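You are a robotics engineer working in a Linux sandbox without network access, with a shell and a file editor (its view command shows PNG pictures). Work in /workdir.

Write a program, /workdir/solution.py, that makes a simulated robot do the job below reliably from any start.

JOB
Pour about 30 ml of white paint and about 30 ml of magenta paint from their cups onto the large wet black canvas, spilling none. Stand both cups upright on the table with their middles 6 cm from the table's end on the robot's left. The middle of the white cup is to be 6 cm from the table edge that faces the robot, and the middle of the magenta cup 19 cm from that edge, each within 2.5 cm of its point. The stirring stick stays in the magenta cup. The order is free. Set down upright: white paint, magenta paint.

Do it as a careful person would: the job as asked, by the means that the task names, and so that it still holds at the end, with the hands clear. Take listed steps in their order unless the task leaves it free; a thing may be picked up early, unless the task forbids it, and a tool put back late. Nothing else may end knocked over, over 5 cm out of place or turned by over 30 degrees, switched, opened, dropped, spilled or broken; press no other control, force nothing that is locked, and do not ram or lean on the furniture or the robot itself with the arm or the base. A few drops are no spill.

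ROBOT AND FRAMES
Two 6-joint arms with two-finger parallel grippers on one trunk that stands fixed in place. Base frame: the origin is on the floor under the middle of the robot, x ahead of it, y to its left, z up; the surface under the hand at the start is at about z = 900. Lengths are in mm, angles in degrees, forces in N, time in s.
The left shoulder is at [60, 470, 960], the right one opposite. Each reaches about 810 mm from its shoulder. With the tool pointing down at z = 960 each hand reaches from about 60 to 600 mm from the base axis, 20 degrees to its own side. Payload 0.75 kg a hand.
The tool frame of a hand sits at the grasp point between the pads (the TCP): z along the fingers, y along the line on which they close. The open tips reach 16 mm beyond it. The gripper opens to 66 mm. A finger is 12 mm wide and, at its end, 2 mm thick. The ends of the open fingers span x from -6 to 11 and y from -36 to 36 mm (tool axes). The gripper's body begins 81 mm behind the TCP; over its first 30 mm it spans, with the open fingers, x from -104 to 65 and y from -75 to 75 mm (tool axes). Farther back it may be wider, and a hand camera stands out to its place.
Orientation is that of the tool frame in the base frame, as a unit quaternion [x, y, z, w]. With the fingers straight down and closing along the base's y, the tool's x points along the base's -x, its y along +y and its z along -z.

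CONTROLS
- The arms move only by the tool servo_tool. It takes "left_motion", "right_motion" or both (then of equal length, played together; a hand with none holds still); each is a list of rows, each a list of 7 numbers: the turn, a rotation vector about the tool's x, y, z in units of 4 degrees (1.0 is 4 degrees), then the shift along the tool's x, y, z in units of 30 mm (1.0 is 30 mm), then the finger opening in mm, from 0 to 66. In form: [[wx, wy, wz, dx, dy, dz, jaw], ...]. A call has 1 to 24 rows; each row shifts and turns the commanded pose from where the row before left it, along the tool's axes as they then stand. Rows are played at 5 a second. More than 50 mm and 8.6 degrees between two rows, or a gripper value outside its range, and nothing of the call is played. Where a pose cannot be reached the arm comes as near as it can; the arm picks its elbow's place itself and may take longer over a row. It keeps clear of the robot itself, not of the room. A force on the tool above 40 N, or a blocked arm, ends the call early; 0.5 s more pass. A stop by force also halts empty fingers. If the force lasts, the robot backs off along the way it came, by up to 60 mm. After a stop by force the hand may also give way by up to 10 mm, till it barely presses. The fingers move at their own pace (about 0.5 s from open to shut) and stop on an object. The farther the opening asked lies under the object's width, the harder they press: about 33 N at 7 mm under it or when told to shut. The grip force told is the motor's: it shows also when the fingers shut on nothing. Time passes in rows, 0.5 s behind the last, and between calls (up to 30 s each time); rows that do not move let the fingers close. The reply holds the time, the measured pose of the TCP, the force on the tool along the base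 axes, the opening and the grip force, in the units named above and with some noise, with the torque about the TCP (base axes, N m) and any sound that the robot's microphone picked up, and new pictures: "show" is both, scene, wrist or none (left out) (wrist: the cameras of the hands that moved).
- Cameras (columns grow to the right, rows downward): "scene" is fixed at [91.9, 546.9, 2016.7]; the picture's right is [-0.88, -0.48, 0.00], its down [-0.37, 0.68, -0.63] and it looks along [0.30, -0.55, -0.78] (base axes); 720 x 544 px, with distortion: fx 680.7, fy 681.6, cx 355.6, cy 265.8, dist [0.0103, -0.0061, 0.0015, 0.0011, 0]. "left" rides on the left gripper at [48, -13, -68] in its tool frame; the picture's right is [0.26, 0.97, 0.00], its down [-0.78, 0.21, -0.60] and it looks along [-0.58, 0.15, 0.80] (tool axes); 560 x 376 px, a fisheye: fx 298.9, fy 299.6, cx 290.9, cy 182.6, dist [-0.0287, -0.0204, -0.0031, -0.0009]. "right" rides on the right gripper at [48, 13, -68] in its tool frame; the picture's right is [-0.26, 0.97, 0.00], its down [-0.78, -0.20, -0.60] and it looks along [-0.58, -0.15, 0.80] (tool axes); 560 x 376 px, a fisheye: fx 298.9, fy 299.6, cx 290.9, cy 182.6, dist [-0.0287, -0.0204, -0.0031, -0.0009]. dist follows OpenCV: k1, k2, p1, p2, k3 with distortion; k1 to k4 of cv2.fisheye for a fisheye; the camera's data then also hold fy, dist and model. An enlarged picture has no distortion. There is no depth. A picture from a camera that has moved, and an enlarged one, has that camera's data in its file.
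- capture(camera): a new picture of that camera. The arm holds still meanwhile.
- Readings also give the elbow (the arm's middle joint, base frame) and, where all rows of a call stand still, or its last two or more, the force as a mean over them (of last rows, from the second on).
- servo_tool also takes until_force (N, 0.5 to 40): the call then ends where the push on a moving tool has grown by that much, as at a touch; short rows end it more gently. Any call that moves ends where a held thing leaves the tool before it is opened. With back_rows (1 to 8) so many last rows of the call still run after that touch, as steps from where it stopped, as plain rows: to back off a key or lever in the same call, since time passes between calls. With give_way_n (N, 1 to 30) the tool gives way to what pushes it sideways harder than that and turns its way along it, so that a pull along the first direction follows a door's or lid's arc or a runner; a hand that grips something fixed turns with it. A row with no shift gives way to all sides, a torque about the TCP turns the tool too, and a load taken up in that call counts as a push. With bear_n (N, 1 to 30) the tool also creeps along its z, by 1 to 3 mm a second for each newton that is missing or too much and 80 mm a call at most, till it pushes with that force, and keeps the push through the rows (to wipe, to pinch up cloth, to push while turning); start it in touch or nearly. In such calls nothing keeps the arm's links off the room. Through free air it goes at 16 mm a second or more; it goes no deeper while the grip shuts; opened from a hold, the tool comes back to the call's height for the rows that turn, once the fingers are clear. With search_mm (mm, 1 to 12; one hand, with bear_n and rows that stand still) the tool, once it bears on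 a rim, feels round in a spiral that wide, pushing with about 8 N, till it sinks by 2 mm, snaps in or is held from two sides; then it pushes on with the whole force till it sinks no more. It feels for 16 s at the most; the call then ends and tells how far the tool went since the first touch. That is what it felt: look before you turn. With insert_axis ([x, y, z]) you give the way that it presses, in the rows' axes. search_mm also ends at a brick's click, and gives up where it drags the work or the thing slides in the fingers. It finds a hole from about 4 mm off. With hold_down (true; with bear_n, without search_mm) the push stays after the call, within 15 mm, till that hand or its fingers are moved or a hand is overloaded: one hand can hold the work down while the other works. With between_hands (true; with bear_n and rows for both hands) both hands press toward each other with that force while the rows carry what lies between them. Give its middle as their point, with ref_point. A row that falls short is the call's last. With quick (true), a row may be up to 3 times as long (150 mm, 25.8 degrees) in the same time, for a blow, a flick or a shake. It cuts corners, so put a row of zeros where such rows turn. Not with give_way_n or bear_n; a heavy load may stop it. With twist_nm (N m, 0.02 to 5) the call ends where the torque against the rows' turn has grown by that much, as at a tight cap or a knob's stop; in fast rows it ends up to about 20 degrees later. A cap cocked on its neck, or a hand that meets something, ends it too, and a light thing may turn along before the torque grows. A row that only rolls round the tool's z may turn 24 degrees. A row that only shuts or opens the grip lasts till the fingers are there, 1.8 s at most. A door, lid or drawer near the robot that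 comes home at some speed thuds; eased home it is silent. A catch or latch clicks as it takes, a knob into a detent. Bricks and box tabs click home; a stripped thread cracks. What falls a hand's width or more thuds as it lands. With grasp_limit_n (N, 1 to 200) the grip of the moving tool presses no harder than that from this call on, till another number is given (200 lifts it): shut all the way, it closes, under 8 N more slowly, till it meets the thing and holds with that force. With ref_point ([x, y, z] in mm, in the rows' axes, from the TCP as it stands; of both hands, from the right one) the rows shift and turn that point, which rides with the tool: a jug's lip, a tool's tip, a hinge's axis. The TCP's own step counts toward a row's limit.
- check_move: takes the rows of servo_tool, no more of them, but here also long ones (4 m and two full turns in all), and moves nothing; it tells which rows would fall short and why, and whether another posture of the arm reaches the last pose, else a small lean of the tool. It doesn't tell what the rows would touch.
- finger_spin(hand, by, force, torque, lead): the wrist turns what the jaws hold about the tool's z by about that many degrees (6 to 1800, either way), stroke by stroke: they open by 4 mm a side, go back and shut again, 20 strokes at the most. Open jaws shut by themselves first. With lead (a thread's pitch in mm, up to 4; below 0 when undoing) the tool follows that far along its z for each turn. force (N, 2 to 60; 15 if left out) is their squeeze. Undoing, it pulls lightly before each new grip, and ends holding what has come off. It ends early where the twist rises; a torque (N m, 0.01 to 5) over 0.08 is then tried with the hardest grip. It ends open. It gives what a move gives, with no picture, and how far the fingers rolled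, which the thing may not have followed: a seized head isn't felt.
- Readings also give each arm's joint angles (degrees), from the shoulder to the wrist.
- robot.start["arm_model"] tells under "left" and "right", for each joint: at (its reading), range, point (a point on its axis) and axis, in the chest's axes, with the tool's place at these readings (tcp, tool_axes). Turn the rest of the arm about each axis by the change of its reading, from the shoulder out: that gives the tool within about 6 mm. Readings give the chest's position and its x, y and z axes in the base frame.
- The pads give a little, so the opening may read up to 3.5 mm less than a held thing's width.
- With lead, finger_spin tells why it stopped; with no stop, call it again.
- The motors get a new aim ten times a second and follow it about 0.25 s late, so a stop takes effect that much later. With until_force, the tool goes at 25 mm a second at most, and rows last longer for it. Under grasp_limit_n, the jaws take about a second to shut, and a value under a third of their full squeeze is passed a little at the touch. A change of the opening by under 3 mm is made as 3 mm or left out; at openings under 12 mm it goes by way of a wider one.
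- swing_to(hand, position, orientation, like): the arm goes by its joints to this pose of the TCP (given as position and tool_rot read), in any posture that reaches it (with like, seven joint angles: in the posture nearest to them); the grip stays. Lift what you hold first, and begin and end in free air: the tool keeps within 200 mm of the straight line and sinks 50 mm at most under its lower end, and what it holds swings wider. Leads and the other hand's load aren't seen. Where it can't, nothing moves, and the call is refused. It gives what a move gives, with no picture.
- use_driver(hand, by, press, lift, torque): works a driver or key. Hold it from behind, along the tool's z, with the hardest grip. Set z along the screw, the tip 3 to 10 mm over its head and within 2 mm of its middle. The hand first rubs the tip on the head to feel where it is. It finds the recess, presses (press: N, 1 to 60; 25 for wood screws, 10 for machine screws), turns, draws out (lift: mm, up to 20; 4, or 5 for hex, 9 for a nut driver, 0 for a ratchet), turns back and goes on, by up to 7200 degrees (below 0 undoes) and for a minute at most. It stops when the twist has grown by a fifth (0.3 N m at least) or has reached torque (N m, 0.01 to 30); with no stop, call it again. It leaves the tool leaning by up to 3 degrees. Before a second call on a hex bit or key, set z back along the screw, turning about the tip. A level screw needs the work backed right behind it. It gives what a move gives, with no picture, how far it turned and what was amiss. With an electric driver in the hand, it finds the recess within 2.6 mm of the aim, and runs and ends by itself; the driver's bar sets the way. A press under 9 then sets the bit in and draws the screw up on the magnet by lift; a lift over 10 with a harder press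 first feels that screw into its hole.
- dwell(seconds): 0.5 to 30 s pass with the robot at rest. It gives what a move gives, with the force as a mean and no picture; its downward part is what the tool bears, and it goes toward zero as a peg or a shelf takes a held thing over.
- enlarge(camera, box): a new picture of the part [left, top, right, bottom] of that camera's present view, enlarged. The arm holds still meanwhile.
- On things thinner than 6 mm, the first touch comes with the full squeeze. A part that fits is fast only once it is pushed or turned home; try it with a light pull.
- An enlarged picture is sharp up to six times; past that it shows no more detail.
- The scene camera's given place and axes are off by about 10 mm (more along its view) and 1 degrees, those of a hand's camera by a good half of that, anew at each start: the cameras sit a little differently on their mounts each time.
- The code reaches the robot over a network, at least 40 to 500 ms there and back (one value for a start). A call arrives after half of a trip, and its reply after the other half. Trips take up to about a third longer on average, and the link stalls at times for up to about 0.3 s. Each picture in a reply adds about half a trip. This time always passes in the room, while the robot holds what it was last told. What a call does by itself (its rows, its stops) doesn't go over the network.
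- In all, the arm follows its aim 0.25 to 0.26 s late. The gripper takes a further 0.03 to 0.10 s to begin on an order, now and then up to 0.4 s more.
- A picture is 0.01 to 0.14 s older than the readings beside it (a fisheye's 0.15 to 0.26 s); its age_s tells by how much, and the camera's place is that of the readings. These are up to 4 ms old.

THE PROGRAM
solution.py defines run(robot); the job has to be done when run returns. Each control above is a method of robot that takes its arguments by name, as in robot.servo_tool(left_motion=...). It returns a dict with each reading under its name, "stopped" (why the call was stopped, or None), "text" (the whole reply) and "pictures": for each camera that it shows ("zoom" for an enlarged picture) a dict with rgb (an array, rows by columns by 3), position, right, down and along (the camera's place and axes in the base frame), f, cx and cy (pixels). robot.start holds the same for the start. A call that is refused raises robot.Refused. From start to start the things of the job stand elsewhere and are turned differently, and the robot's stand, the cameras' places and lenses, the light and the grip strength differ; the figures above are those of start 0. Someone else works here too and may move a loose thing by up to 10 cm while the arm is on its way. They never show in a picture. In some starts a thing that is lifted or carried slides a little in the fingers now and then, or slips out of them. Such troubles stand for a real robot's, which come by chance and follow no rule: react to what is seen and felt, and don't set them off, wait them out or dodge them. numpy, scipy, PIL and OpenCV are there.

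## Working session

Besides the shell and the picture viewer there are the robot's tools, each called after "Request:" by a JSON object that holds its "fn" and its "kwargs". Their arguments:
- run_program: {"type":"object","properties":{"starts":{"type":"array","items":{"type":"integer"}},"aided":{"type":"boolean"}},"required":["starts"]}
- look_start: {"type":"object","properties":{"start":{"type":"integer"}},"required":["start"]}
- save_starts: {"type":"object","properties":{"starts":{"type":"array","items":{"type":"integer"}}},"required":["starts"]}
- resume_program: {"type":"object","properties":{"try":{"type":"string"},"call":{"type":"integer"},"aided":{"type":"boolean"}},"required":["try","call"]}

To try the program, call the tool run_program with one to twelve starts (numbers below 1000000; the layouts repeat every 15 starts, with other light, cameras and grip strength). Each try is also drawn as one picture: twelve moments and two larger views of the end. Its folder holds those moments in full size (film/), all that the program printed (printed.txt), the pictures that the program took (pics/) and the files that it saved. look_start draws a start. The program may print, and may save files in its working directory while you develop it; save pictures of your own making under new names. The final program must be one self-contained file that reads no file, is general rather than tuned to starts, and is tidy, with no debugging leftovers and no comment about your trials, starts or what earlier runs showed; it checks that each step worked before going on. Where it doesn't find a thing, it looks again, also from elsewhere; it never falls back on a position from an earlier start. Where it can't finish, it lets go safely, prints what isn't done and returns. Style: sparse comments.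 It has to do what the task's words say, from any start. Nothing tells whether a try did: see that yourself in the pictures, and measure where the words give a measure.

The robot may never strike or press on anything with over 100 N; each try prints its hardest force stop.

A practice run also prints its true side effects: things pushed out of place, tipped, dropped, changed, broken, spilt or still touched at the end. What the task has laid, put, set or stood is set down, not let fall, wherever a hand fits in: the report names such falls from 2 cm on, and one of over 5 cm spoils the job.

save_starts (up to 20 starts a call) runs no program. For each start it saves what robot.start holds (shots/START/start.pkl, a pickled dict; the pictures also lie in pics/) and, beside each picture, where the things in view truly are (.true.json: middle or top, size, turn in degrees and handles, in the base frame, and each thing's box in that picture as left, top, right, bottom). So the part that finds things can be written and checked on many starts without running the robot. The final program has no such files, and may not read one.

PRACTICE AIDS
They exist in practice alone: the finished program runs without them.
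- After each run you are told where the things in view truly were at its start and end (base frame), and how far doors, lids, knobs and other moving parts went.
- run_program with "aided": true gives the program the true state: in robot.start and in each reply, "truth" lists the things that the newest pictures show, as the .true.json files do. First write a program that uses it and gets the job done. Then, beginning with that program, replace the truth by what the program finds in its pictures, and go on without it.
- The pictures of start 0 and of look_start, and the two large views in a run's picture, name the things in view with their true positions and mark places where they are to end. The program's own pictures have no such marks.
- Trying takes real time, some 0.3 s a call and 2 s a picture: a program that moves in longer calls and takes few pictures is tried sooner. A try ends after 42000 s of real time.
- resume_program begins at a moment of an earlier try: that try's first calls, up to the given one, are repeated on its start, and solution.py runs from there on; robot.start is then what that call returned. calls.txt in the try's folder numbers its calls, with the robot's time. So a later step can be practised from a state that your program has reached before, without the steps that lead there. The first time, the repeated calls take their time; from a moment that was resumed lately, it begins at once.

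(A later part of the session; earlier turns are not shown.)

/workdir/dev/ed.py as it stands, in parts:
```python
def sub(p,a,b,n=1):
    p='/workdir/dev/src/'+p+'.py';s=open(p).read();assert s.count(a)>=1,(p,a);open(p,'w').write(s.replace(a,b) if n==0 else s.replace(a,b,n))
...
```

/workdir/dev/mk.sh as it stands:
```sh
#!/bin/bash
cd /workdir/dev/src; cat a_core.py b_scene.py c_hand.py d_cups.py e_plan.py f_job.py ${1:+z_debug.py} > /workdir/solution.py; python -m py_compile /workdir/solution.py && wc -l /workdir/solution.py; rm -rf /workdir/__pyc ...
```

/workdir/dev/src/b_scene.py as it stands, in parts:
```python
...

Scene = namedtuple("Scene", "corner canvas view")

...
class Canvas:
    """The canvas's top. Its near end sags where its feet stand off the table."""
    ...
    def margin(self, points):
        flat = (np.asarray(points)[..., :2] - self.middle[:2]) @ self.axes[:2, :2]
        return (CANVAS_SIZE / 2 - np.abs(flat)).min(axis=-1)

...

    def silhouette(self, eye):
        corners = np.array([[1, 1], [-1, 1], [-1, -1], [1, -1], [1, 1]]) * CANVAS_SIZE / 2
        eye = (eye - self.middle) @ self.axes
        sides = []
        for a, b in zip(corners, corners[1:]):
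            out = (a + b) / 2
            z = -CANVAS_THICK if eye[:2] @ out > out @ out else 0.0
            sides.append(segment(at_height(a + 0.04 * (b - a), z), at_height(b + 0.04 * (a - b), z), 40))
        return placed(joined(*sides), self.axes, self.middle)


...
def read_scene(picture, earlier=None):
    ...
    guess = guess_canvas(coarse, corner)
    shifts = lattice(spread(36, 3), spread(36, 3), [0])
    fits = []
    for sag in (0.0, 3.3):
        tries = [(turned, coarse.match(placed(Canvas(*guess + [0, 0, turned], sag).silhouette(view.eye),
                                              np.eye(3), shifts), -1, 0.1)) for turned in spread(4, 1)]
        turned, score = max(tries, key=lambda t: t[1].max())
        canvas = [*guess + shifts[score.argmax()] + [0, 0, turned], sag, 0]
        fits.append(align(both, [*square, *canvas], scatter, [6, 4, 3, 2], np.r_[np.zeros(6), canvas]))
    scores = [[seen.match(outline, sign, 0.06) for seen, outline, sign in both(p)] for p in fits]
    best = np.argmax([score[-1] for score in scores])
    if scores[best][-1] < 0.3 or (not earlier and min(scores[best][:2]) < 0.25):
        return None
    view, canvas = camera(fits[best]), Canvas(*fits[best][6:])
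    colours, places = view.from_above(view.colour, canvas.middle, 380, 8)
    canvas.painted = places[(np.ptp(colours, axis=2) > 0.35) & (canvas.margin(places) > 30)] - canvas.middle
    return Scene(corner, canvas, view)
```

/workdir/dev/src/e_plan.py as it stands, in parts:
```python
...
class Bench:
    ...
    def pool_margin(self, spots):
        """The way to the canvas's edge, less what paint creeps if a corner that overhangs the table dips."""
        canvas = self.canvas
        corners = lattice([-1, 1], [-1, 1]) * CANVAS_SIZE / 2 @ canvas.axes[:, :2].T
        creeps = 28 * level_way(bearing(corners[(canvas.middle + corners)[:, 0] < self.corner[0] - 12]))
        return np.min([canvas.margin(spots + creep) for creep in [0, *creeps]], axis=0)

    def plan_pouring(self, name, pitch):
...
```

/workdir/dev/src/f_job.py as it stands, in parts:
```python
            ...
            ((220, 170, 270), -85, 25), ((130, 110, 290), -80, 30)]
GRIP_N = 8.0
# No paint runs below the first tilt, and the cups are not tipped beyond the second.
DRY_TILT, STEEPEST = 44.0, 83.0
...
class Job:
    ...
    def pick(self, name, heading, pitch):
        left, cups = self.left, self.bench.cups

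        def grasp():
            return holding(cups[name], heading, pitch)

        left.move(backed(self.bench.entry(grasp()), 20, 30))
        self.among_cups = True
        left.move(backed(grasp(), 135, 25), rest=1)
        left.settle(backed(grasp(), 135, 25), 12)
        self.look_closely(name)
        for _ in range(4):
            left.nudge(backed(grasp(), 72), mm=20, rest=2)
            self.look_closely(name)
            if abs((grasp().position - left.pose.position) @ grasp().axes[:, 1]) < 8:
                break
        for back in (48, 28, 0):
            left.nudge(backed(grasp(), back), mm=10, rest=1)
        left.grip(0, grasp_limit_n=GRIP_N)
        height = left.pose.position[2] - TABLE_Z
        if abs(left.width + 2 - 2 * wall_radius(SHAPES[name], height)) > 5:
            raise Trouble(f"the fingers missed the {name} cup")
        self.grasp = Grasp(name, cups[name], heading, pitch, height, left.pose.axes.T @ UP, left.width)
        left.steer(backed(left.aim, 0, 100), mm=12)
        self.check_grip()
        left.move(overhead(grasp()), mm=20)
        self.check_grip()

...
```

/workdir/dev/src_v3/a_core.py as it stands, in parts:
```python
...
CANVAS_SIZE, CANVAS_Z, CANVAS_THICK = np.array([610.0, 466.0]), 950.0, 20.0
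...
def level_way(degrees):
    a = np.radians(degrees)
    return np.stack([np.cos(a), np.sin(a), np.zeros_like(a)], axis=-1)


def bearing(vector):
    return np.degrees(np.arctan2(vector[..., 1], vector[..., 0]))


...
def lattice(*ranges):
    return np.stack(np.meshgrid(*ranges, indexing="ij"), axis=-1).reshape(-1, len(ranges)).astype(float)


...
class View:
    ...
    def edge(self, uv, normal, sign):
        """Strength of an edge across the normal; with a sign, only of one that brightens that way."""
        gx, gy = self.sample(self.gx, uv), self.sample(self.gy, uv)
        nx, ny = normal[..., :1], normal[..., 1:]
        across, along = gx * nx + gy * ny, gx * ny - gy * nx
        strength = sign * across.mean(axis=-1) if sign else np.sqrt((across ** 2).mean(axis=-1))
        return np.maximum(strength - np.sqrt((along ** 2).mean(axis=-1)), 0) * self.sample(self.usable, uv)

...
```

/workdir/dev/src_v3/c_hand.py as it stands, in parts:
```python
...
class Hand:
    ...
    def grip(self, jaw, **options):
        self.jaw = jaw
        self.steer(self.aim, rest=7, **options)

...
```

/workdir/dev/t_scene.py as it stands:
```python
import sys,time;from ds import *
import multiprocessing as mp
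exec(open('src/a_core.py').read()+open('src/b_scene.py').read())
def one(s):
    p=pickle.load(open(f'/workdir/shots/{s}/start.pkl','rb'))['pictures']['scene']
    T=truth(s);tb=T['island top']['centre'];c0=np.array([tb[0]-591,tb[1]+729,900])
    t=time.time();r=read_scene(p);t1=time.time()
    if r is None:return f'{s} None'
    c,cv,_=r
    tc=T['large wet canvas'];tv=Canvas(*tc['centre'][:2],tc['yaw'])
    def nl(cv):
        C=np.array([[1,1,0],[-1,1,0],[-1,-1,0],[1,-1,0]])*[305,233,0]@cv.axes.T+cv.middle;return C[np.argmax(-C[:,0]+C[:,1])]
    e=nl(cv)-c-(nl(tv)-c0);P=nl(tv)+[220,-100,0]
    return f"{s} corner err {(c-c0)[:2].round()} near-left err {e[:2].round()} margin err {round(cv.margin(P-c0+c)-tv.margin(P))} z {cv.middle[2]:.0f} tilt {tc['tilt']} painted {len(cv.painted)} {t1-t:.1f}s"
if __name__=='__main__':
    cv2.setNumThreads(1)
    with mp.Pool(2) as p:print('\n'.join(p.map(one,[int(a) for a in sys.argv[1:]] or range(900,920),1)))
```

```bash
cd /workdir/dev; cp -r src src_v4; cat ed.py; python - <<'EOF'
from ed import *
sub('b_scene.py','Scene = namedtuple("Scene", "corner canvas view")','Scene = namedtuple("Scene", "corner canvas view shows")')
sub('b_scene.py','''    def silhouette(self, eye):''','''    def overhang(self, table_corner):
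        """From its middle to those of its corners that stand out over the table's near edge."""
        corners = lattice([-1, 1], [-1, 1]) * CANVAS_SIZE / 2 @ self.axes[:, :2].T
        return corners[(self.middle + corners)[:, 0] < table_corner[0] - 12]

    def silhouette(self, eye):''')
sub('b_scene.py','''np.r_[np.zeros(6), canvas]))
''','''np.r_[np.zeros(6), canvas]))
        if len(Canvas(*fits[0][6:]).overhang(corner)) == 0:
            break
''')
sub('b_scene.py','''    if scores[best][-1] < 0.3 or (not earlier and min(scores[best][:2]) < 0.25):
        return None
''','''    *table_shows, shows = scores[best]
    clear = shows > 0.8 * earlier.shows if earlier else shows > 0.3 and min(table_shows[:2]) > 0.25
    if not clear:
        return None
''')
sub('b_scene.py','return Scene(corner, canvas, view)','return Scene(corner, canvas, view, shows)')
sub('e_plan.py','''        canvas = self.canvas
        corners = lattice([-1, 1], [-1, 1]) * CANVAS_SIZE / 2 @ canvas.axes[:, :2].T
        creeps = 28 * level_way(bearing(corners[(canvas.middle + corners)[:, 0] < self.corner[0] - 12]))
        return np.min([canvas.margin(spots + creep) for creep in [0, *creeps]], axis=0)
''','''        creeps = 28 * level_way(bearing(self.canvas.overhang(self.corner)))
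        return np.min([self.canvas.margin(spots + creep) for creep in [0, *creeps]], axis=0)
''')
sub('f_job.py','''GRIP_N = 8.0
''','''# The thin cups are met lightly, and then held with less than would crack them.
TOUCH_N, GRIP_N = 4.0, 8.0
''')
sub('f_job.py','''        left.grip(0, grasp_limit_n=GRIP_N)
''','''        left.grip(0, grasp_limit_n=TOUCH_N)
        left.grip(0, grasp_limit_n=GRIP_N)
''')
EOF
sed -i 's/c,cv,_=r/c,cv=r[:2]/' t_scene.py; python t_scene.py $(seq 0 19) $(seq 900 919) | cut -c1-110
```

```text
def sub(p,a,b,n=1):
    p='/workdir/dev/src/'+p+'.py';s=open(p).read();assert s.count(a)>=1,(p,a);open(p,'w').write(s.replace(a,b) if n==0 else s.replace(a,b,n))
def between(p,a,b,new):
    p='/workdir/dev/src/'+p+'.py';s=open(p).read();i=s.index(a);j=s.index(b,i) if b else len(s);open(p,'w').write(s[:i]+new+s[j:])
0 corner err [-26. -13.] near-left err [  1. -14.] margin err -11 z 938 tilt 0 painted 44 1.3s
1 corner err [-6. 11.] near-left err [0. 7.] margin err 2 z 938 tilt 0 painted 105 1.2s
2 corner err [-12.  -7.] near-left err [13. -3.] margin err -6 z 951 tilt 0 painted 100 1.1s
3 corner err [6. 5.] near-left err [-10.  25.] margin err 23 z 951 tilt 0 painted 68 1.3s
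4 corner err [24. -1.] near-left err [-7. -2.] margin err -2 z 946 tilt 0 painted 133 1.3s
5 corner err [-26.  11.] near-left err [-10. -27.] margin err -20 z 946 tilt 4 painted 54 1.2s
6 corner err [-50.  25.] near-left err [ 6. -4.] margin err -3 z 950 tilt 0 painted 131 1.3s
7 corner err [-12.   5.] near-left err [-17.   0.] margin err -1 z 949 tilt 0 painted 100 1.4s
8 corner err [ 0. 49.] near-left err [ 14. -14.] margin err -15 z 951 tilt 0 painted 74 1.3s
9 corner err [ 30. -25.] near-left err [-24.   3.] margin err 4 z 931 tilt 3 painted 102 1.4s
10 corner err [ 6. -1.] near-left err [-21.  -4.] margin err -3 z 949 tilt 0 painted 99 1.4s
11 corner err [ 18. -25.] near-left err [-11.   9.] margin err 5 z 938 tilt 0 painted 96 1.4s
12 corner err [-14.   5.] near-left err [11. -6.] margin err -5 z 951 tilt 0 painted 137 1.4s
13 corner err [ 6. -1.] near-left err [ 6. -1.] margin err -2 z 949 tilt 0 painted 86 1.4s
14 corner err [0. 5.] near-left err [ 4. 17.] margin err 16 z 950 tilt 0 painted 96 1.5s
15 corner err [18. -1.] near-left err [-7. 19.] margin err 10 z 933 tilt 0 painted 92 1.4s
16 corner err [-26.  19.] near-left err [2. 7.] margin err 6 z 948 tilt 0 painted 123 1.5s
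17 corner err [ 6. -7.] near-left err [2. 7.] margin err 6 z 949 tilt 0 painted 154 1.6s
18 corner err [-6.  5.] near-left err [-11.  12.] margin err 14 z 949 tilt 0 painted 61 1.4s
19 corner err [-14.  -1.] near-left err [2. 9.] margin err 8 z 952 tilt 0 painted 78 1.4s
900 corner err [44. 19.] near-left err [-37.   2.] margin err 3 z 932 tilt 0 painted 55 1.3s
901 corner err [ 6. -7.] near-left err [ 5. -3.] margin err -4 z 949 tilt 0 painted 59 1.2s
902 corner err [-6. 13.] near-left err [ 3. -6.] margin err -7 z 950 tilt 0 painted 86 1.2s
903 corner err [18.  5.] near-left err [-17.   7.] margin err 5 z 936 tilt 0 painted 72 1.2s
904 corner err [-6. 11.] near-left err [-16.   4.] margin err 0 z 935 tilt 0 painted 140 1.4s
905 corner err [18.  5.] near-left err [-1. -6.] margin err -5 z 929 tilt 4 painted 153 1.5s
906 corner err [-32.  11.] near-left err [ 5. -7.] margin err -6 z 951 tilt 0 painted 99 1.4s
907 corner err [18. 19.] near-left err [  7. -13.] margin err -9 z 949 tilt 0 painted 140 1.4s
908 corner err [-12.  11.] near-left err [ 5. -4.] margin err -6 z 949 tilt 0 painted 113 1.3s
909 corner err [  0. -31.] near-left err [-1. -2.] margin err 1 z 933 tilt 3 painted 103 1.3s
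910 corner err [ -6. -25.] near-left err [ 4. -5.] margin err -4 z 950 tilt 0 painted 57 1.3s
911 corner err [-6. 19.] near-left err [ 4. -5.] margin err -4 z 950 tilt 0 painted 118 1.5s
912 corner err [ 6. -7.] near-left err [-3. -4.] margin err -5 z 951 tilt 0 painted 149 1.3s
913 corner err [12. 13.] near-left err [ 2. -8.] margin err -7 z 948 tilt 0 painted 118 1.6s
914 corner err [-38.  11.] near-left err [10. -7.] margin err -7 z 950 tilt 0 painted 129 1.3s
915 corner err [24. -7.] near-left err [-18.  12.] margin err 6 z 934 tilt 0 painted 108 1.5s
916 corner err [18. 11.] near-left err [-6. -0.] margin err -3 z 949 tilt 0 painted 122 1.4s
917 corner err [-20.  25.] near-left err [2. 8.] margin err 7 z 949 tilt 0 painted 68 1.6s
918 corner err [-6. 19.] near-left err [  3. -14.] margin err -12 z 951 tilt 0 painted 46 1.4s
919 corner err [36. 11.] near-left err [-23.   5.] margin err -3 z 936 tilt 0 painted 127 1.5sTraceback (most recent call last):
  File "<stdin>", line 2, in <module>
  File "/workdir/dev/ed.py", line 2, in sub
    p='/workdir/dev/src/'+p+'.py';s=open(p).read();assert s.count(a)>=1,(p,a);open(p,'w').write(s.replace(a,b) if n==0 else s.replace(a,b,n))
                                    ~~~~^^^
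FileNotFoundError: [Errno 2] No such file or directory: '/workdir/dev/src/b_scene.py.py'
```

```bash
cd /workdir/dev; diff -rq src src_v4; python - <<'EOF'
from ed import *
sub('b_scene','Scene = namedtuple("Scene", "corner canvas view")','Scene = namedtuple("Scene", "corner canvas view shows")')
sub('b_scene','''    def silhouette(self, eye):''','''    def overhang(self, table_corner):
        """From its middle to those of its corners that stand out over the table's near edge."""
        corners = lattice([-1, 1], [-1, 1]) * CANVAS_SIZE / 2 @ self.axes[:, :2].T
        return corners[(self.middle + corners)[:, 0] < table_corner[0] - 12]

    def silhouette(self, eye):''')
sub('b_scene','''np.r_[np.zeros(6), canvas]))
''','''np.r_[np.zeros(6), canvas]))
        if len(Canvas(*fits[0][6:]).overhang(corner)) == 0:
            break
''')
sub('b_scene','''    if scores[best][-1] < 0.3 or (not earlier and min(scores[best][:2]) < 0.25):
        return None
''','''    *table_shows, shows = scores[best]
    clear = shows > 0.8 * earlier.shows if earlier else shows > 0.3 and min(table_shows[:2]) > 0.25
    if not clear:
        return None
''')
sub('b_scene','return Scene(corner, canvas, view)','return Scene(corner, canvas, view, shows)')
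sub('e_plan','''        canvas = self.canvas
        corners = lattice([-1, 1], [-1, 1]) * CANVAS_SIZE / 2 @ canvas.axes[:, :2].T
        creeps = 28 * level_way(bearing(corners[(canvas.middle + corners)[:, 0] < self.corner[0] - 12]))
        return np.min([canvas.margin(spots + creep) for creep in [0, *creeps]], axis=0)
''','''        creeps = 28 * level_way(bearing(self.canvas.overhang(self.corner)))
        return np.min([self.canvas.margin(spots + creep) for creep in [0, *creeps]], axis=0)
''')
sub('f_job','''GRIP_N = 8.0
''','''# The thin cups are met lightly, and then held with less than would crack them.
TOUCH_N, GRIP_N = 4.0, 8.0
''')
sub('f_job','''        left.grip(0, grasp_limit_n=GRIP_N)
''','''        left.grip(0, grasp_limit_n=TOUCH_N)
        left.grip(0, grasp_limit_n=GRIP_N)
''')
EOF
diff -rq src src_v4; python t_scene.py $(seq 0 19) $(seq 900 919) | awk '{printf "%s: ", $1; sub(/.*near-left err/,""); sub(/painted.*/,""); print}' | paste - - | cut -c1-130; python t_plan.py 2>&1 | awk '{print $1,$2,$(NF-1)}' | tr '\n' ';'; ./mk.sh d
```

```text
Files src/b_scene.py and src_v4/b_scene.py differ
Files src/e_plan.py and src_v4/e_plan.py differ
Files src/f_job.py and src_v4/f_job.py differ
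0:  [-4.  9.] margin err 8 z 951 tilt 0 	1:  [ 5. -4.] margin err -6 z 949 tilt 0 
2:  [13. -3.] margin err -6 z 951 tilt 0 	3:  [-10.  25.] margin err 23 z 951 tilt 0 
4:  [-7. -2.] margin err -2 z 946 tilt 0 	5:  [-10. -27.] margin err -20 z 946 tilt 4 
6:  [ 6. -4.] margin err -3 z 950 tilt 0 	7:  [-17.   0.] margin err -1 z 949 tilt 0 
8:  [ 14. -14.] margin err -15 z 951 tilt 0 	9:  [-24.   3.] margin err 4 z 931 tilt 3 
10:  [-21.  -4.] margin err -3 z 949 tilt 0 	11:  [-0. -1.] margin err -1 z 947 tilt 0 
12:  [11. -6.] margin err -5 z 951 tilt 0 	13:  [ 6. -1.] margin err -2 z 949 tilt 0 
14:  [ 4. 17.] margin err 16 z 950 tilt 0 	15:  [-6.  4.] margin err 2 z 947 tilt 0 
16:  [2. 7.] margin err 6 z 948 tilt 0 	17:  [2. 7.] margin err 6 z 949 tilt 0 
18:  [-11.  12.] margin err 14 z 949 tilt 0 	19:  [2. 9.] margin err 8 z 952 tilt 0 
900:  [ 0. 20.] margin err 19 z 948 tilt 0 	901:  [ 5. -3.] margin err -4 z 949 tilt 0 
902:  [ 3. -6.] margin err -7 z 950 tilt 0 	903:  [-17.   7.] margin err 5 z 936 tilt 0 
904:  [-16.   4.] margin err 0 z 935 tilt 0 	905:  [-1. -6.] margin err -5 z 929 tilt 4 
906:  [ 5. -7.] margin err -6 z 951 tilt 0 	907:  [  7. -13.] margin err -9 z 949 tilt 0 
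908:  [ 5. -4.] margin err -6 z 949 tilt 0 	909:  [-1. -2.] margin err 1 z 933 tilt 3 
910:  [ 4. -5.] margin err -4 z 950 tilt 0 	911:  [ 4. -5.] margin err -4 z 950 tilt 0 
912:  [-3. -4.] margin err -5 z 951 tilt 0 	913:  [ 2. -8.] margin err -7 z 948 tilt 0 
914:  [10. -7.] margin err -7 z 950 tilt 0 	915:  [4. 4.] margin err 2 z 948 tilt 0 
916:  [-6. -0.] margin err -3 z 949 tilt 0 	917:  [2. 8.] margin err 7 z 949 tilt 0 
918:  [  3. -14.] margin err -12 z 951 tilt 0 	919:  [-23.   5.] margin err -3 z 936 tilt 0 
0 yyyyy 96;1 yyyyy 106;2 yyyyy 78;3 yyyyy 59;4 yyyyy 117;5 yyyNy 58;6 yyyyy 116;7 yyyyy 118;8 yyyyy 114;9 yyyNy 118;10 yyyyy 114;11 yyyyy 10;12 yyyyy 114;13 yyyyy 49;14 yyyyy 48;1258 /workdir/solution.py
```

Request:
{"fn": "run_program", "kwargs": {"starts": [75,77,78,80,82,83,85,87,88,89]}}

```text
start 75: the program ran to its end; ended at 280 s after 155 calls; force stops 0; side effects: spilled 37 ml or g; spilled 37 ml, and the words allow no drop; something was spilt; picture: runs/022_start75/film.png
truly, at the start (base frame, mm): white paint cup middle [415.0, 203.0, 948.0], turned -62.0 degrees; large wet canvas middle [635.0, -211.0, 925.0], turned -91.0 degrees; island top middle [879.0, -491.0, 881.0], turned 90.0 degrees; magenta paint cup middle [559.0, 166.0, 947.0], turned 90.0 degrees; white-dipped stirring stick middle [339.0, -539.0, 901.0], turned -75.0 degrees; silicone spatula middle [440.0, -654.0, 907.0], turned -8.0 degrees; magenta-dipped stirring stick middle [564.0, 183.0, 971.0], turned 75.0 degrees; navy-dipped stirring stick middle [670.0, -632.0, 971.0], turned -157.0 degrees
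truly, at the end (base frame, mm): white paint cup middle [349.0, 180.0, 948.0], turned -60.0 degrees; large wet canvas middle [635.0, -211.0, 925.0], turned -91.0 degrees; island top middle [879.0, -491.0, 881.0], turned 90.0 degrees; magenta paint cup middle [476.0, 179.0, 947.0], turned 87.0 degrees; white-dipped stirring stick middle [339.0, -539.0, 901.0], turned -75.0 degrees; magenta-dipped stirring stick middle [464.0, 166.0, 970.0], turned -147.0 degrees; silicone spatula middle [440.0, -654.0, 907.0], turned -8.0 degrees; navy-dipped stirring stick middle [670.0, -632.0, 971.0], turned -157.0 degrees; measuring jug middle [697.0, -625.0, 962.0], turned -171.0 degrees
truly, parts that move: torch gas knob turns from 0 (shut) to 90 (open) degrees: 0 at the start, 0 to 0 on the way, 0 at the end; torch igniter button slides from 0 (shut) to 6 (open) mm: -0 at the start, -0 to -0 on the way, -0 at the end
pick white -70.0 15.0
post 88 0.001 [  0.8  -0.3  -0.5  -3.6 -30.8  -9.7]
contents white 67.8
onset 64.0 brim 62.4
ran to 72.0 of 71.4 w -0.1
contents white 39.5
poured white 32.3 area [np.float64(9923.4375)]
pick magenta -70.0 15.0
post 88 0.000 [  0.5  -0.9  -0.7  -3.1 -27.6  -8.2]
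contents magenta 105.4
onset 57.0 brim 53.9
ran to 64.4 of 64.7 w -0.6
contents magenta 53.0
poured magenta 28.6 area [np.float64(4125.0)]

start 77: the program ran to its end; ended at 333 s after 190 calls; force stops 0; side effects: none; picture: runs/022_start77/film.png
truly, at the start (base frame, mm): white paint cup middle [438.0, 206.0, 948.0], turned 179.0 degrees; large wet canvas middle [619.0, -235.0, 925.0], turned 10.0 degrees; island top middle [879.0, -491.0, 881.0], turned 90.0 degrees; magenta paint cup middle [559.0, 166.0, 947.0], turned 90.0 degrees; white-dipped stirring stick middle [339.0, -539.0, 901.0], turned -75.0 degrees; silicone spatula middle [440.0, -654.0, 907.0], turned -8.0 degrees; magenta-dipped stirring stick middle [564.0, 183.0, 971.0], turned 75.0 degrees; navy-dipped stirring stick middle [670.0, -632.0, 971.0], turned -157.0 degrees
truly, at the end (base frame, mm): white paint cup middle [350.0, 174.0, 948.0], turned -177.0 degrees; large wet canvas middle [619.0, -235.0, 925.0], turned 10.0 degrees; island top middle [879.0, -491.0, 881.0], turned 90.0 degrees; magenta paint cup middle [475.0, 179.0, 947.0], turned 96.0 degrees; white-dipped stirring stick middle [339.0, -539.0, 901.0], turned -75.0 degrees; magenta-dipped stirring stick middle [466.0, 192.0, 970.0], turned 121.0 degrees; silicone spatula middle [440.0, -654.0, 907.0], turned -8.0 degrees; navy-dipped stirring stick middle [670.0, -632.0, 971.0], turned -157.0 degrees; measuring jug middle [697.0, -625.0, 962.0], turned -171.0 degrees
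truly, parts that move: torch gas knob turns from 0 (shut) to 90 (open) degrees: 0 at the start, 0 to 0 on the way, 0 at the end; torch igniter button slides from 0 (shut) to 6 (open) mm: -0 at the start, -0 to -0 on the way, -0 at the end
pick white -70.0 15.0
post 88 0.063 [  1.   -3.    1.4 -20.3  32.9 -26.4]
post 66 0.028 [  0.9  -2.7   1.4 -20.1  33.5 -31. ]
post 102 0.167 [  1.3  -3.4   0.9 -17.9  30.  -28.2]
post 77 0.000 [  1.3  -2.7   1.5 -19.   32.8 -34.7]
contents white 91.9
onset 63.9 brim 56.4
ran to 71.4 of 71.5 w -0.5
contents white None
poured white 34.6 area [np.float64(11081.25)]
pick magenta -85.0 15.0
post 88 0.000 [ -0.5  -2.9   1.6 -19.1  31.3  -5. ]
contents magenta 108.6
onset 56.8 brim 53.1
ran to 64.8 of 64.5 w 0.0
contents magenta 76.0
poured magenta 32.6 area [np.float64(11581.25)]

start 78: the program ran to its end; ended at 328 s after 169 calls; force stops 0; side effects: none; picture: runs/022_start78/film.png
truly, at the start (base frame, mm): white paint cup middle [462.0, 138.0, 948.0], turned -26.0 degrees; large wet canvas middle [564.0, -258.0, 925.0], turned 5.0 degrees; island top middle [879.0, -541.0, 881.0], turned 90.0 degrees; magenta paint cup middle [559.0, 116.0, 947.0], turned 90.0 degrees; white-dipped stirring stick middle [339.0, -589.0, 901.0], turned -75.0 degrees; silicone spatula middle [440.0, -704.0, 907.0], turned -8.0 degrees
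truly, at the end (base frame, mm): white paint cup middle [348.0, 126.0, 948.0], turned -49.0 degrees; large wet canvas middle [562.0, -256.0, 926.0], turned 5.0 degrees; island top middle [879.0, -541.0, 881.0], turned 90.0 degrees; magenta paint cup middle [482.0, 123.0, 947.0], turned 94.0 degrees; white-dipped stirring stick middle [339.0, -589.0, 901.0], turned -75.0 degrees; magenta-dipped stirring stick middle [499.0, 118.0, 970.0], turned -1.0 degrees; silicone spatula middle [440.0, -704.0, 907.0], turned -8.0 degrees; navy-dipped stirring stick middle [670.0, -682.0, 971.0], turned -157.0 degrees
truly, parts that move: torch gas knob turns from 0 (shut) to 90 (open) degrees: 0 at the start, 0 to 0 on the way, 0 at the end; torch igniter button slides from 0 (shut) to 6 (open) mm: -0 at the start, -0 to -0 on the way, -0 at the end
pick white -55.0 15.0
post 88 0.000 [ 2.6 -1.  -0.3 23.  -1.5 -6.8]
contents white 97.5
onset 63.4 brim 54.7
ran to 71.4 of 71.3 w 0.3
contents white 65.7
poured white 30.4 area [np.float64(8200.0)]
pick magenta -70.0 15.0
post 88 0.000 [  2.3  -0.4  -0.2  22.6   1.9 -10.8]
contents magenta 98.3
onset 60.7 brim 55.6
ran to 68.2 of 68.1 w -0.8
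contents magenta 61.3
poured magenta 37.0 area [np.float64(13109.375)]

start 80: the program ran to its end; ended at 311 s after 157 calls; force stops 0; side effects: none; picture: runs/022_start80/film.png
truly, at the start (base frame, mm): white paint cup middle [519.0, 252.0, 948.0], turned 5.0 degrees; large wet canvas middle [569.0, -240.0, 908.0], turned -1.0 degrees; island top middle [929.0, -441.0, 881.0], turned 90.0 degrees; magenta paint cup middle [609.0, 216.0, 947.0], turned 90.0 degrees; white-dipped stirring stick middle [389.0, -489.0, 901.0], turned -74.0 degrees; silicone spatula middle [490.0, -604.0, 907.0], turned -8.0 degrees; magenta-dipped stirring stick middle [614.0, 233.0, 971.0], turned 75.0 degrees
truly, at the end (base frame, mm): white paint cup middle [396.0, 229.0, 948.0], turned -5.0 degrees; large wet canvas middle [569.0, -240.0, 908.0], turned -1.0 degrees; island top middle [929.0, -441.0, 881.0], turned 90.0 degrees; magenta paint cup middle [523.0, 229.0, 947.0], turned 90.0 degrees; white-dipped stirring stick middle [389.0, -490.0, 901.0], turned -74.0 degrees; silicone spatula middle [490.0, -604.0, 907.0], turned -8.0 degrees; magenta-dipped stirring stick middle [506.0, 222.0, 971.0], turned -176.0 degrees; navy-dipped stirring stick middle [720.0, -582.0, 971.0], turned -157.0 degrees; measuring jug middle [747.0, -575.0, 962.0], turned -171.0 degrees
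truly, parts that move: torch gas knob turns from 0 (shut) to 90 (open) degrees: 0 at the start, 0 to 0 on the way, 0 at the end; torch igniter button slides from 0 (shut) to 6 (open) mm: -0 at the start, -0 to -0 on the way, -0 at the end
pick white -60.0 15.0
post 88 0.099 [ -4.3   1.9   1.6 -17.3  14.   -1.7]
post 66 0.000 [ -5.8   1.7   1.9 -20.8   7.6  12.5]
contents white 66.4
onset 63.0 brim 62.7
ran to 70.7 of 70.4 w -0.2
contents white 40.1
poured white 31.1 area [np.float64(9217.1875)]
pick magenta -75.0 15.0
post 88 0.000 [ -6.7   1.2   1.2 -19.   15.7  14.2]
contents magenta 122.1
onset 51.6 brim 49.6
ran to 60.1 of 60.0 w -0.4
contents magenta None
poured magenta 31.3 area [np.float64(10850.0)]

start 82: the program ran to its end; ended at 285 s after 163 calls; force stops 0; side effects: none; picture: runs/022_start82/film.png
truly, at the start (base frame, mm): white paint cup middle [454.0, 195.0, 948.0], turned -99.0 degrees; large wet canvas middle [568.0, -150.0, 925.0], turned -179.0 degrees; island top middle [879.0, -491.0, 881.0], turned 90.0 degrees; magenta paint cup middle [559.0, 166.0, 947.0], turned 90.0 degrees; white-dipped stirring stick middle [339.0, -539.0, 901.0], turned -75.0 degrees; silicone spatula middle [440.0, -654.0, 907.0], turned -8.0 degrees; magenta-dipped stirring stick middle [564.0, 183.0, 971.0], turned 75.0 degrees; navy-dipped stirring stick middle [670.0, -632.0, 971.0], turned -157.0 degrees
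truly, at the end (base frame, mm): white paint cup middle [349.0, 178.0, 948.0], turned -95.0 degrees; large wet canvas middle [567.0, -148.0, 925.0], turned -179.0 degrees; island top middle [879.0, -491.0, 881.0], turned 90.0 degrees; magenta paint cup middle [477.0, 178.0, 947.0], turned 86.0 degrees; white-dipped stirring stick middle [339.0, -539.0, 901.0], turned -75.0 degrees; magenta-dipped stirring stick middle [461.0, 176.0, 970.0], turned 176.0 degrees; silicone spatula middle [440.0, -654.0, 907.0], turned -8.0 degrees; navy-dipped stirring stick middle [670.0, -632.0, 971.0], turned -157.0 degrees; measuring jug middle [697.0, -625.0, 962.0], turned -171.0 degrees
truly, parts that move: torch gas knob turns from 0 (shut) to 90 (open) degrees: 0 at the start, 0 to 0 on the way, 0 at the end; torch igniter button slides from 0 (shut) to 6 (open) mm: -0 at the start, -0 to -0 on the way, -0 at the end
pick white -70.0 15.0
post 88 0.000 [-2.6  2.5  2.  10.3  8.4  4.1]
contents white 66.9
onset 65.6 brim 62.6
ran to 73.2 of 73.0 w 0.0
contents white 40.3
poured white 29.7 area [np.float64(8323.4375)]
pick magenta -70.0 15.0
post 88 0.000 [ -0.3   1.6   1.9  10.7   9.3 -18.4]
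contents magenta 113.2
onset 57.1 brim 52.0
ran to 64.9 of 65.1 w 0.0
contents magenta 83.2
poured magenta 30.0 area [np.float64(11700.0)]

start 83: the program ran to its end; ended at 304 s after 162 calls; force stops 0; side effects: none; picture: runs/022_start83/film.png
truly, at the start (base frame, mm): white paint cup middle [425.0, 233.0, 948.0], turned 159.0 degrees; large wet canvas middle [641.0, -178.0, 925.0], turned -171.0 degrees; island top middle [879.0, -441.0, 881.0], turned 90.0 degrees; magenta paint cup middle [559.0, 216.0, 947.0], turned 90.0 degrees; white-dipped stirring stick middle [339.0, -489.0, 901.0], turned -75.0 degrees; silicone spatula middle [440.0, -604.0, 907.0], turned -8.0 degrees; magenta-dipped stirring stick middle [564.0, 233.0, 971.0], turned 75.0 degrees; navy-dipped stirring stick middle [670.0, -582.0, 971.0], turned -157.0 degrees
truly, at the end (base frame, mm): white paint cup middle [348.0, 222.0, 948.0], turned 171.0 degrees; large wet canvas middle [641.0, -178.0, 925.0], turned -171.0 degrees; island top middle [879.0, -441.0, 881.0], turned 90.0 degrees; magenta paint cup middle [474.0, 216.0, 947.0], turned 84.0 degrees; white-dipped stirring stick middle [339.0, -489.0, 901.0], turned -75.0 degrees; silicone spatula middle [440.0, -604.0, 907.0], turned -8.0 degrees; navy-dipped stirring stick middle [670.0, -582.0, 971.0], turned -157.0 degrees; magenta-dipped stirring stick middle [489.0, 209.0, 970.0], turned -11.0 degrees; measuring jug middle [697.0, -575.0, 962.0], turned -171.0 degrees; water spray bottle trigger middle [630.0, -793.0, 1080.0], turned to -0.0 degrees (shut 0.0, open 20.0); water spray bottle middle [600.0, -785.0, 1012.0], turned 165.0 degrees
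truly, parts that move: water spray bottle trigger turns from 0 (shut) to 20 (open) degrees: -0 at the start, -0 to -0 on the way, -0 at the end; torch gas knob turns from 0 (shut) to 90 (open) degrees: 0 at the start, 0 to 0 on the way, 0 at the end; torch igniter button slides from 0 (shut) to 6 (open) mm: -0 at the start, -0 to -0 on the way, -0 at the end
pick white -70.0 15.0
post 88 0.000 [-1.5  3.3  0.7  3.4  5.1  5.1]
contents white 70.4
onset 63.7 brim 61.8
ran to 71.1 of 71.0 w -0.3
contents white 42.7
poured white 30.4 area [np.float64(8695.3125)]
pick magenta -75.0 15.0
post 88 0.000 [-1.   5.3  0.5  4.1  2.2  8.4]
contents magenta None
onset 54.8 brim None
ran to 63.4 of 62.8 w -0.5
poured magenta 34.3 area [np.float64(11957.8125)]

start 85: the program ran to its end; ended at 284 s after 154 calls; force stops 0; side effects: none; picture: runs/022_start85/film.png
truly, at the start (base frame, mm): white paint cup middle [455.0, 177.0, 948.0], turned -138.0 degrees; large wet canvas middle [661.0, -146.0, 925.0], turned -1.0 degrees; island top middle [879.0, -491.0, 881.0], turned 90.0 degrees; magenta paint cup middle [559.0, 166.0, 947.0], turned 90.0 degrees; white-dipped stirring stick middle [339.0, -539.0, 901.0], turned -75.0 degrees; silicone spatula middle [440.0, -654.0, 907.0], turned -8.0 degrees; magenta-dipped stirring stick middle [564.0, 183.0, 971.0], turned 75.0 degrees; navy-dipped stirring stick middle [670.0, -632.0, 971.0], turned -157.0 degrees
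truly, at the end (base frame, mm): white paint cup middle [342.0, 180.0, 948.0], turned -125.0 degrees; large wet canvas middle [661.0, -146.0, 925.0], turned -1.0 degrees; island top middle [879.0, -491.0, 881.0], turned 90.0 degrees; magenta paint cup middle [476.0, 175.0, 947.0], turned 93.0 degrees; white-dipped stirring stick middle [339.0, -539.0, 901.0], turned -75.0 degrees; magenta-dipped stirring stick middle [492.0, 174.0, 970.0], turned 0.0 degrees; silicone spatula middle [440.0, -654.0, 907.0], turned -8.0 degrees; navy-dipped stirring stick middle [670.0, -632.0, 971.0], turned -157.0 degrees; measuring jug middle [697.0, -625.0, 962.0], turned -171.0 degrees
truly, parts that move: torch gas knob turns from 0 (shut) to 90 (open) degrees: 0 at the start, 0 to 0 on the way, 0 at the end; torch igniter button slides from 0 (shut) to 6 (open) mm: -0 at the start, -0 to -0 on the way, -0 at the end
pick white -80.0 15.0
post 88 0.000 [ 2.1  0.3 -2.5 -2.1 -5.9  3.3]
contents white 92.8
onset 59.2 brim 56.1
ran to 66.9 of 66.8 w -0.4
contents white 58.8
poured white 30.4 area [np.float64(8401.5625)]
pick magenta -70.0 15.0
post 88 0.000 [ 3.6  2.1 -2.5 -2.  -9.  -3.8]
contents magenta 90.4
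onset 59.1 brim 57.4
ran to 66.3 of 66.5 w -0.9
contents magenta 63.3
poured magenta 27.5 area [np.float64(9198.4375)]

start 87: the program ran to its end; ended at 303 s after 157 calls; force stops 0; side effects: none; picture: runs/022_start87/film.png
truly, at the start (base frame, mm): white paint cup middle [495.0, 200.0, 948.0], turned 65.0 degrees; large wet canvas middle [627.0, -146.0, 925.0], turned 178.0 degrees; island top middle [929.0, -491.0, 881.0], turned 90.0 degrees; magenta paint cup middle [609.0, 166.0, 947.0], turned 90.0 degrees; white-dipped stirring stick middle [389.0, -539.0, 901.0], turned -75.0 degrees; silicone spatula middle [490.0, -654.0, 907.0], turned -8.0 degrees
truly, at the end (base frame, mm): white paint cup middle [395.0, 177.0, 948.0], turned 66.0 degrees; large wet canvas middle [627.0, -146.0, 925.0], turned 178.0 degrees; island top middle [929.0, -491.0, 881.0], turned 90.0 degrees; magenta paint cup middle [529.0, 179.0, 947.0], turned 86.0 degrees; white-dipped stirring stick middle [389.0, -539.0, 901.0], turned -75.0 degrees; magenta-dipped stirring stick middle [513.0, 184.0, 970.0], turned 160.0 degrees; silicone spatula middle [490.0, -654.0, 907.0], turned -8.0 degrees; navy-dipped stirring stick middle [720.0, -632.0, 971.0], turned -157.0 degrees; measuring jug middle [747.0, -625.0, 962.0], turned -171.0 degrees
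truly, parts that move: torch gas knob turns from 0 (shut) to 90 (open) degrees: 0 at the start, 0 to 0 on the way, 0 at the end; torch igniter button slides from 0 (shut) to 6 (open) mm: -0 at the start, -0 to -0 on the way, -0 at the end
pick white -70.0 15.0
post 88 0.000 [ -4.2  -3.2   0.5 -82.6 -13.6  21.4]
contents white 77.6
onset 63.6 brim 60.0
ran to 70.6 of 70.9 w 0.0
contents white 44.4
poured white 31.9 area [np.float64(8918.75)]
pick magenta -70.0 15.0
post 88 0.000 [ -4.   -2.3   0.3 -82.  -16.2  13.9]
contents magenta 89.9
onset 60.7 brim 57.5
ran to 68.0 of 68.1 w -0.8
contents magenta 58.7
poured magenta 30.8 area [np.float64(10321.875)]

start 88: the program ran to its end; ended at 316 s after 151 calls; force stops 0; side effects: none; picture: runs/022_start88/film.png
truly, at the start (base frame, mm): white paint cup middle [468.0, 181.0, 948.0], turned 165.0 degrees; large wet canvas middle [666.0, -211.0, 925.0], turned -170.0 degrees; island top middle [879.0, -491.0, 881.0], turned 90.0 degrees; magenta paint cup middle [559.0, 166.0, 947.0], turned 90.0 degrees; white-dipped stirring stick middle [339.0, -539.0, 901.0], turned -75.0 degrees; silicone spatula middle [440.0, -654.0, 907.0], turned -8.0 degrees; magenta-dipped stirring stick middle [564.0, 183.0, 971.0], turned 75.0 degrees; navy-dipped stirring stick middle [670.0, -632.0, 971.0], turned -157.0 degrees
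truly, at the end (base frame, mm): white paint cup middle [348.0, 180.0, 948.0], turned 180.0 degrees; large wet canvas middle [666.0, -211.0, 925.0], turned -170.0 degrees; island top middle [879.0, -491.0, 881.0], turned 90.0 degrees; magenta paint cup middle [473.0, 179.0, 947.0], turned 89.0 degrees; white-dipped stirring stick middle [339.0, -539.0, 901.0], turned -75.0 degrees; magenta-dipped stirring stick middle [457.0, 183.0, 970.0], turned 150.0 degrees; silicone spatula middle [440.0, -654.0, 907.0], turned -8.0 degrees; navy-dipped stirring stick middle [670.0, -632.0, 971.0], turned -157.0 degrees; measuring jug middle [697.0, -625.0, 962.0], turned -171.0 degrees
truly, parts that move: torch igniter button slides from 0 (shut) to 6 (open) mm: -0 at the start, -0 to -0 on the way, -0 at the end; torch gas knob turns from 0 (shut) to 90 (open) degrees: 0 at the start, 0 to 0 on the way, 0 at the end
pick white -85.0 15.0
post 88 0.000 [ -1.2   1.9   1.4  -1.  -30.3   3.9]
contents white 87.0
onset 59.0 brim 57.7
ran to 66.2 of 66.4 w 0.0
contents white 57.2
poured white 29.9 area [np.float64(9504.6875)]
pick magenta -75.0 15.0
post 88 0.000 [ -0.4   2.7   0.7   0.8 -30.2  -3.9]
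contents magenta 114.3
onset 54.0 brim 51.7
ran to 62.2 of 62.0 w 0.0
contents magenta None
poured magenta 31.0 area [np.float64(10509.375)]

start 89: the program ran to its end; ended at 300 s after 170 calls; force stops 0; side effects: none; picture: runs/022_start89/film.png
truly, at the start (base frame, mm): white paint cup middle [460.0, 139.0, 948.0], turned 115.0 degrees; large wet canvas middle [606.0, -264.0, 925.0], turned 174.0 degrees; island top middle [879.0, -541.0, 881.0], turned 90.0 degrees; magenta paint cup middle [559.0, 116.0, 947.0], turned 90.0 degrees; white-dipped stirring stick middle [339.0, -589.0, 901.0], turned -75.0 degrees; silicone spatula middle [440.0, -704.0, 907.0], turned -8.0 degrees
truly, at the end (base frame, mm): white paint cup middle [350.0, 129.0, 948.0], turned 99.0 degrees; large wet canvas middle [606.0, -264.0, 925.0], turned 174.0 degrees; island top middle [879.0, -541.0, 881.0], turned 90.0 degrees; magenta paint cup middle [477.0, 129.0, 947.0], turned 91.0 degrees; white-dipped stirring stick middle [339.0, -589.0, 901.0], turned -75.0 degrees; magenta-dipped stirring stick middle [460.0, 126.0, 970.0], turned 178.0 degrees; silicone spatula middle [440.0, -704.0, 907.0], turned -8.0 degrees; navy-dipped stirring stick middle [670.0, -682.0, 971.0], turned -157.0 degrees
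truly, parts that move: torch igniter button slides from 0 (shut) to 6 (open) mm: -0 at the start, -0 to -0 on the way, -0 at the end; torch gas knob turns from 0 (shut) to 90 (open) degrees: 0 at the start, 0 to 0 on the way, 0 at the end
pick white -55.0 15.0
post 88 0.047 [-1.5  1.6  0.2 32.2 -2.3  6.2]
post 66 0.000 [-0.7  2.   0.3 32.3 -1.2  4. ]
contents white 68.8
onset 66.1 brim 62.1
ran to 73.5 of 73.4 w 0.0
contents white 39.3
poured white 29.6 area [np.float64(7793.75)]
pick magenta -75.0 15.0
post 88 0.000 [ 0.1  2.  -0.2 33.6 -7.8 -3.9]
contents magenta 113.6
onset 55.2 brim 51.9
ran to 63.1 of 63.2 w 0.0
contents magenta 86.9
poured magenta 26.7 area [np.float64(8854.6875)]
```

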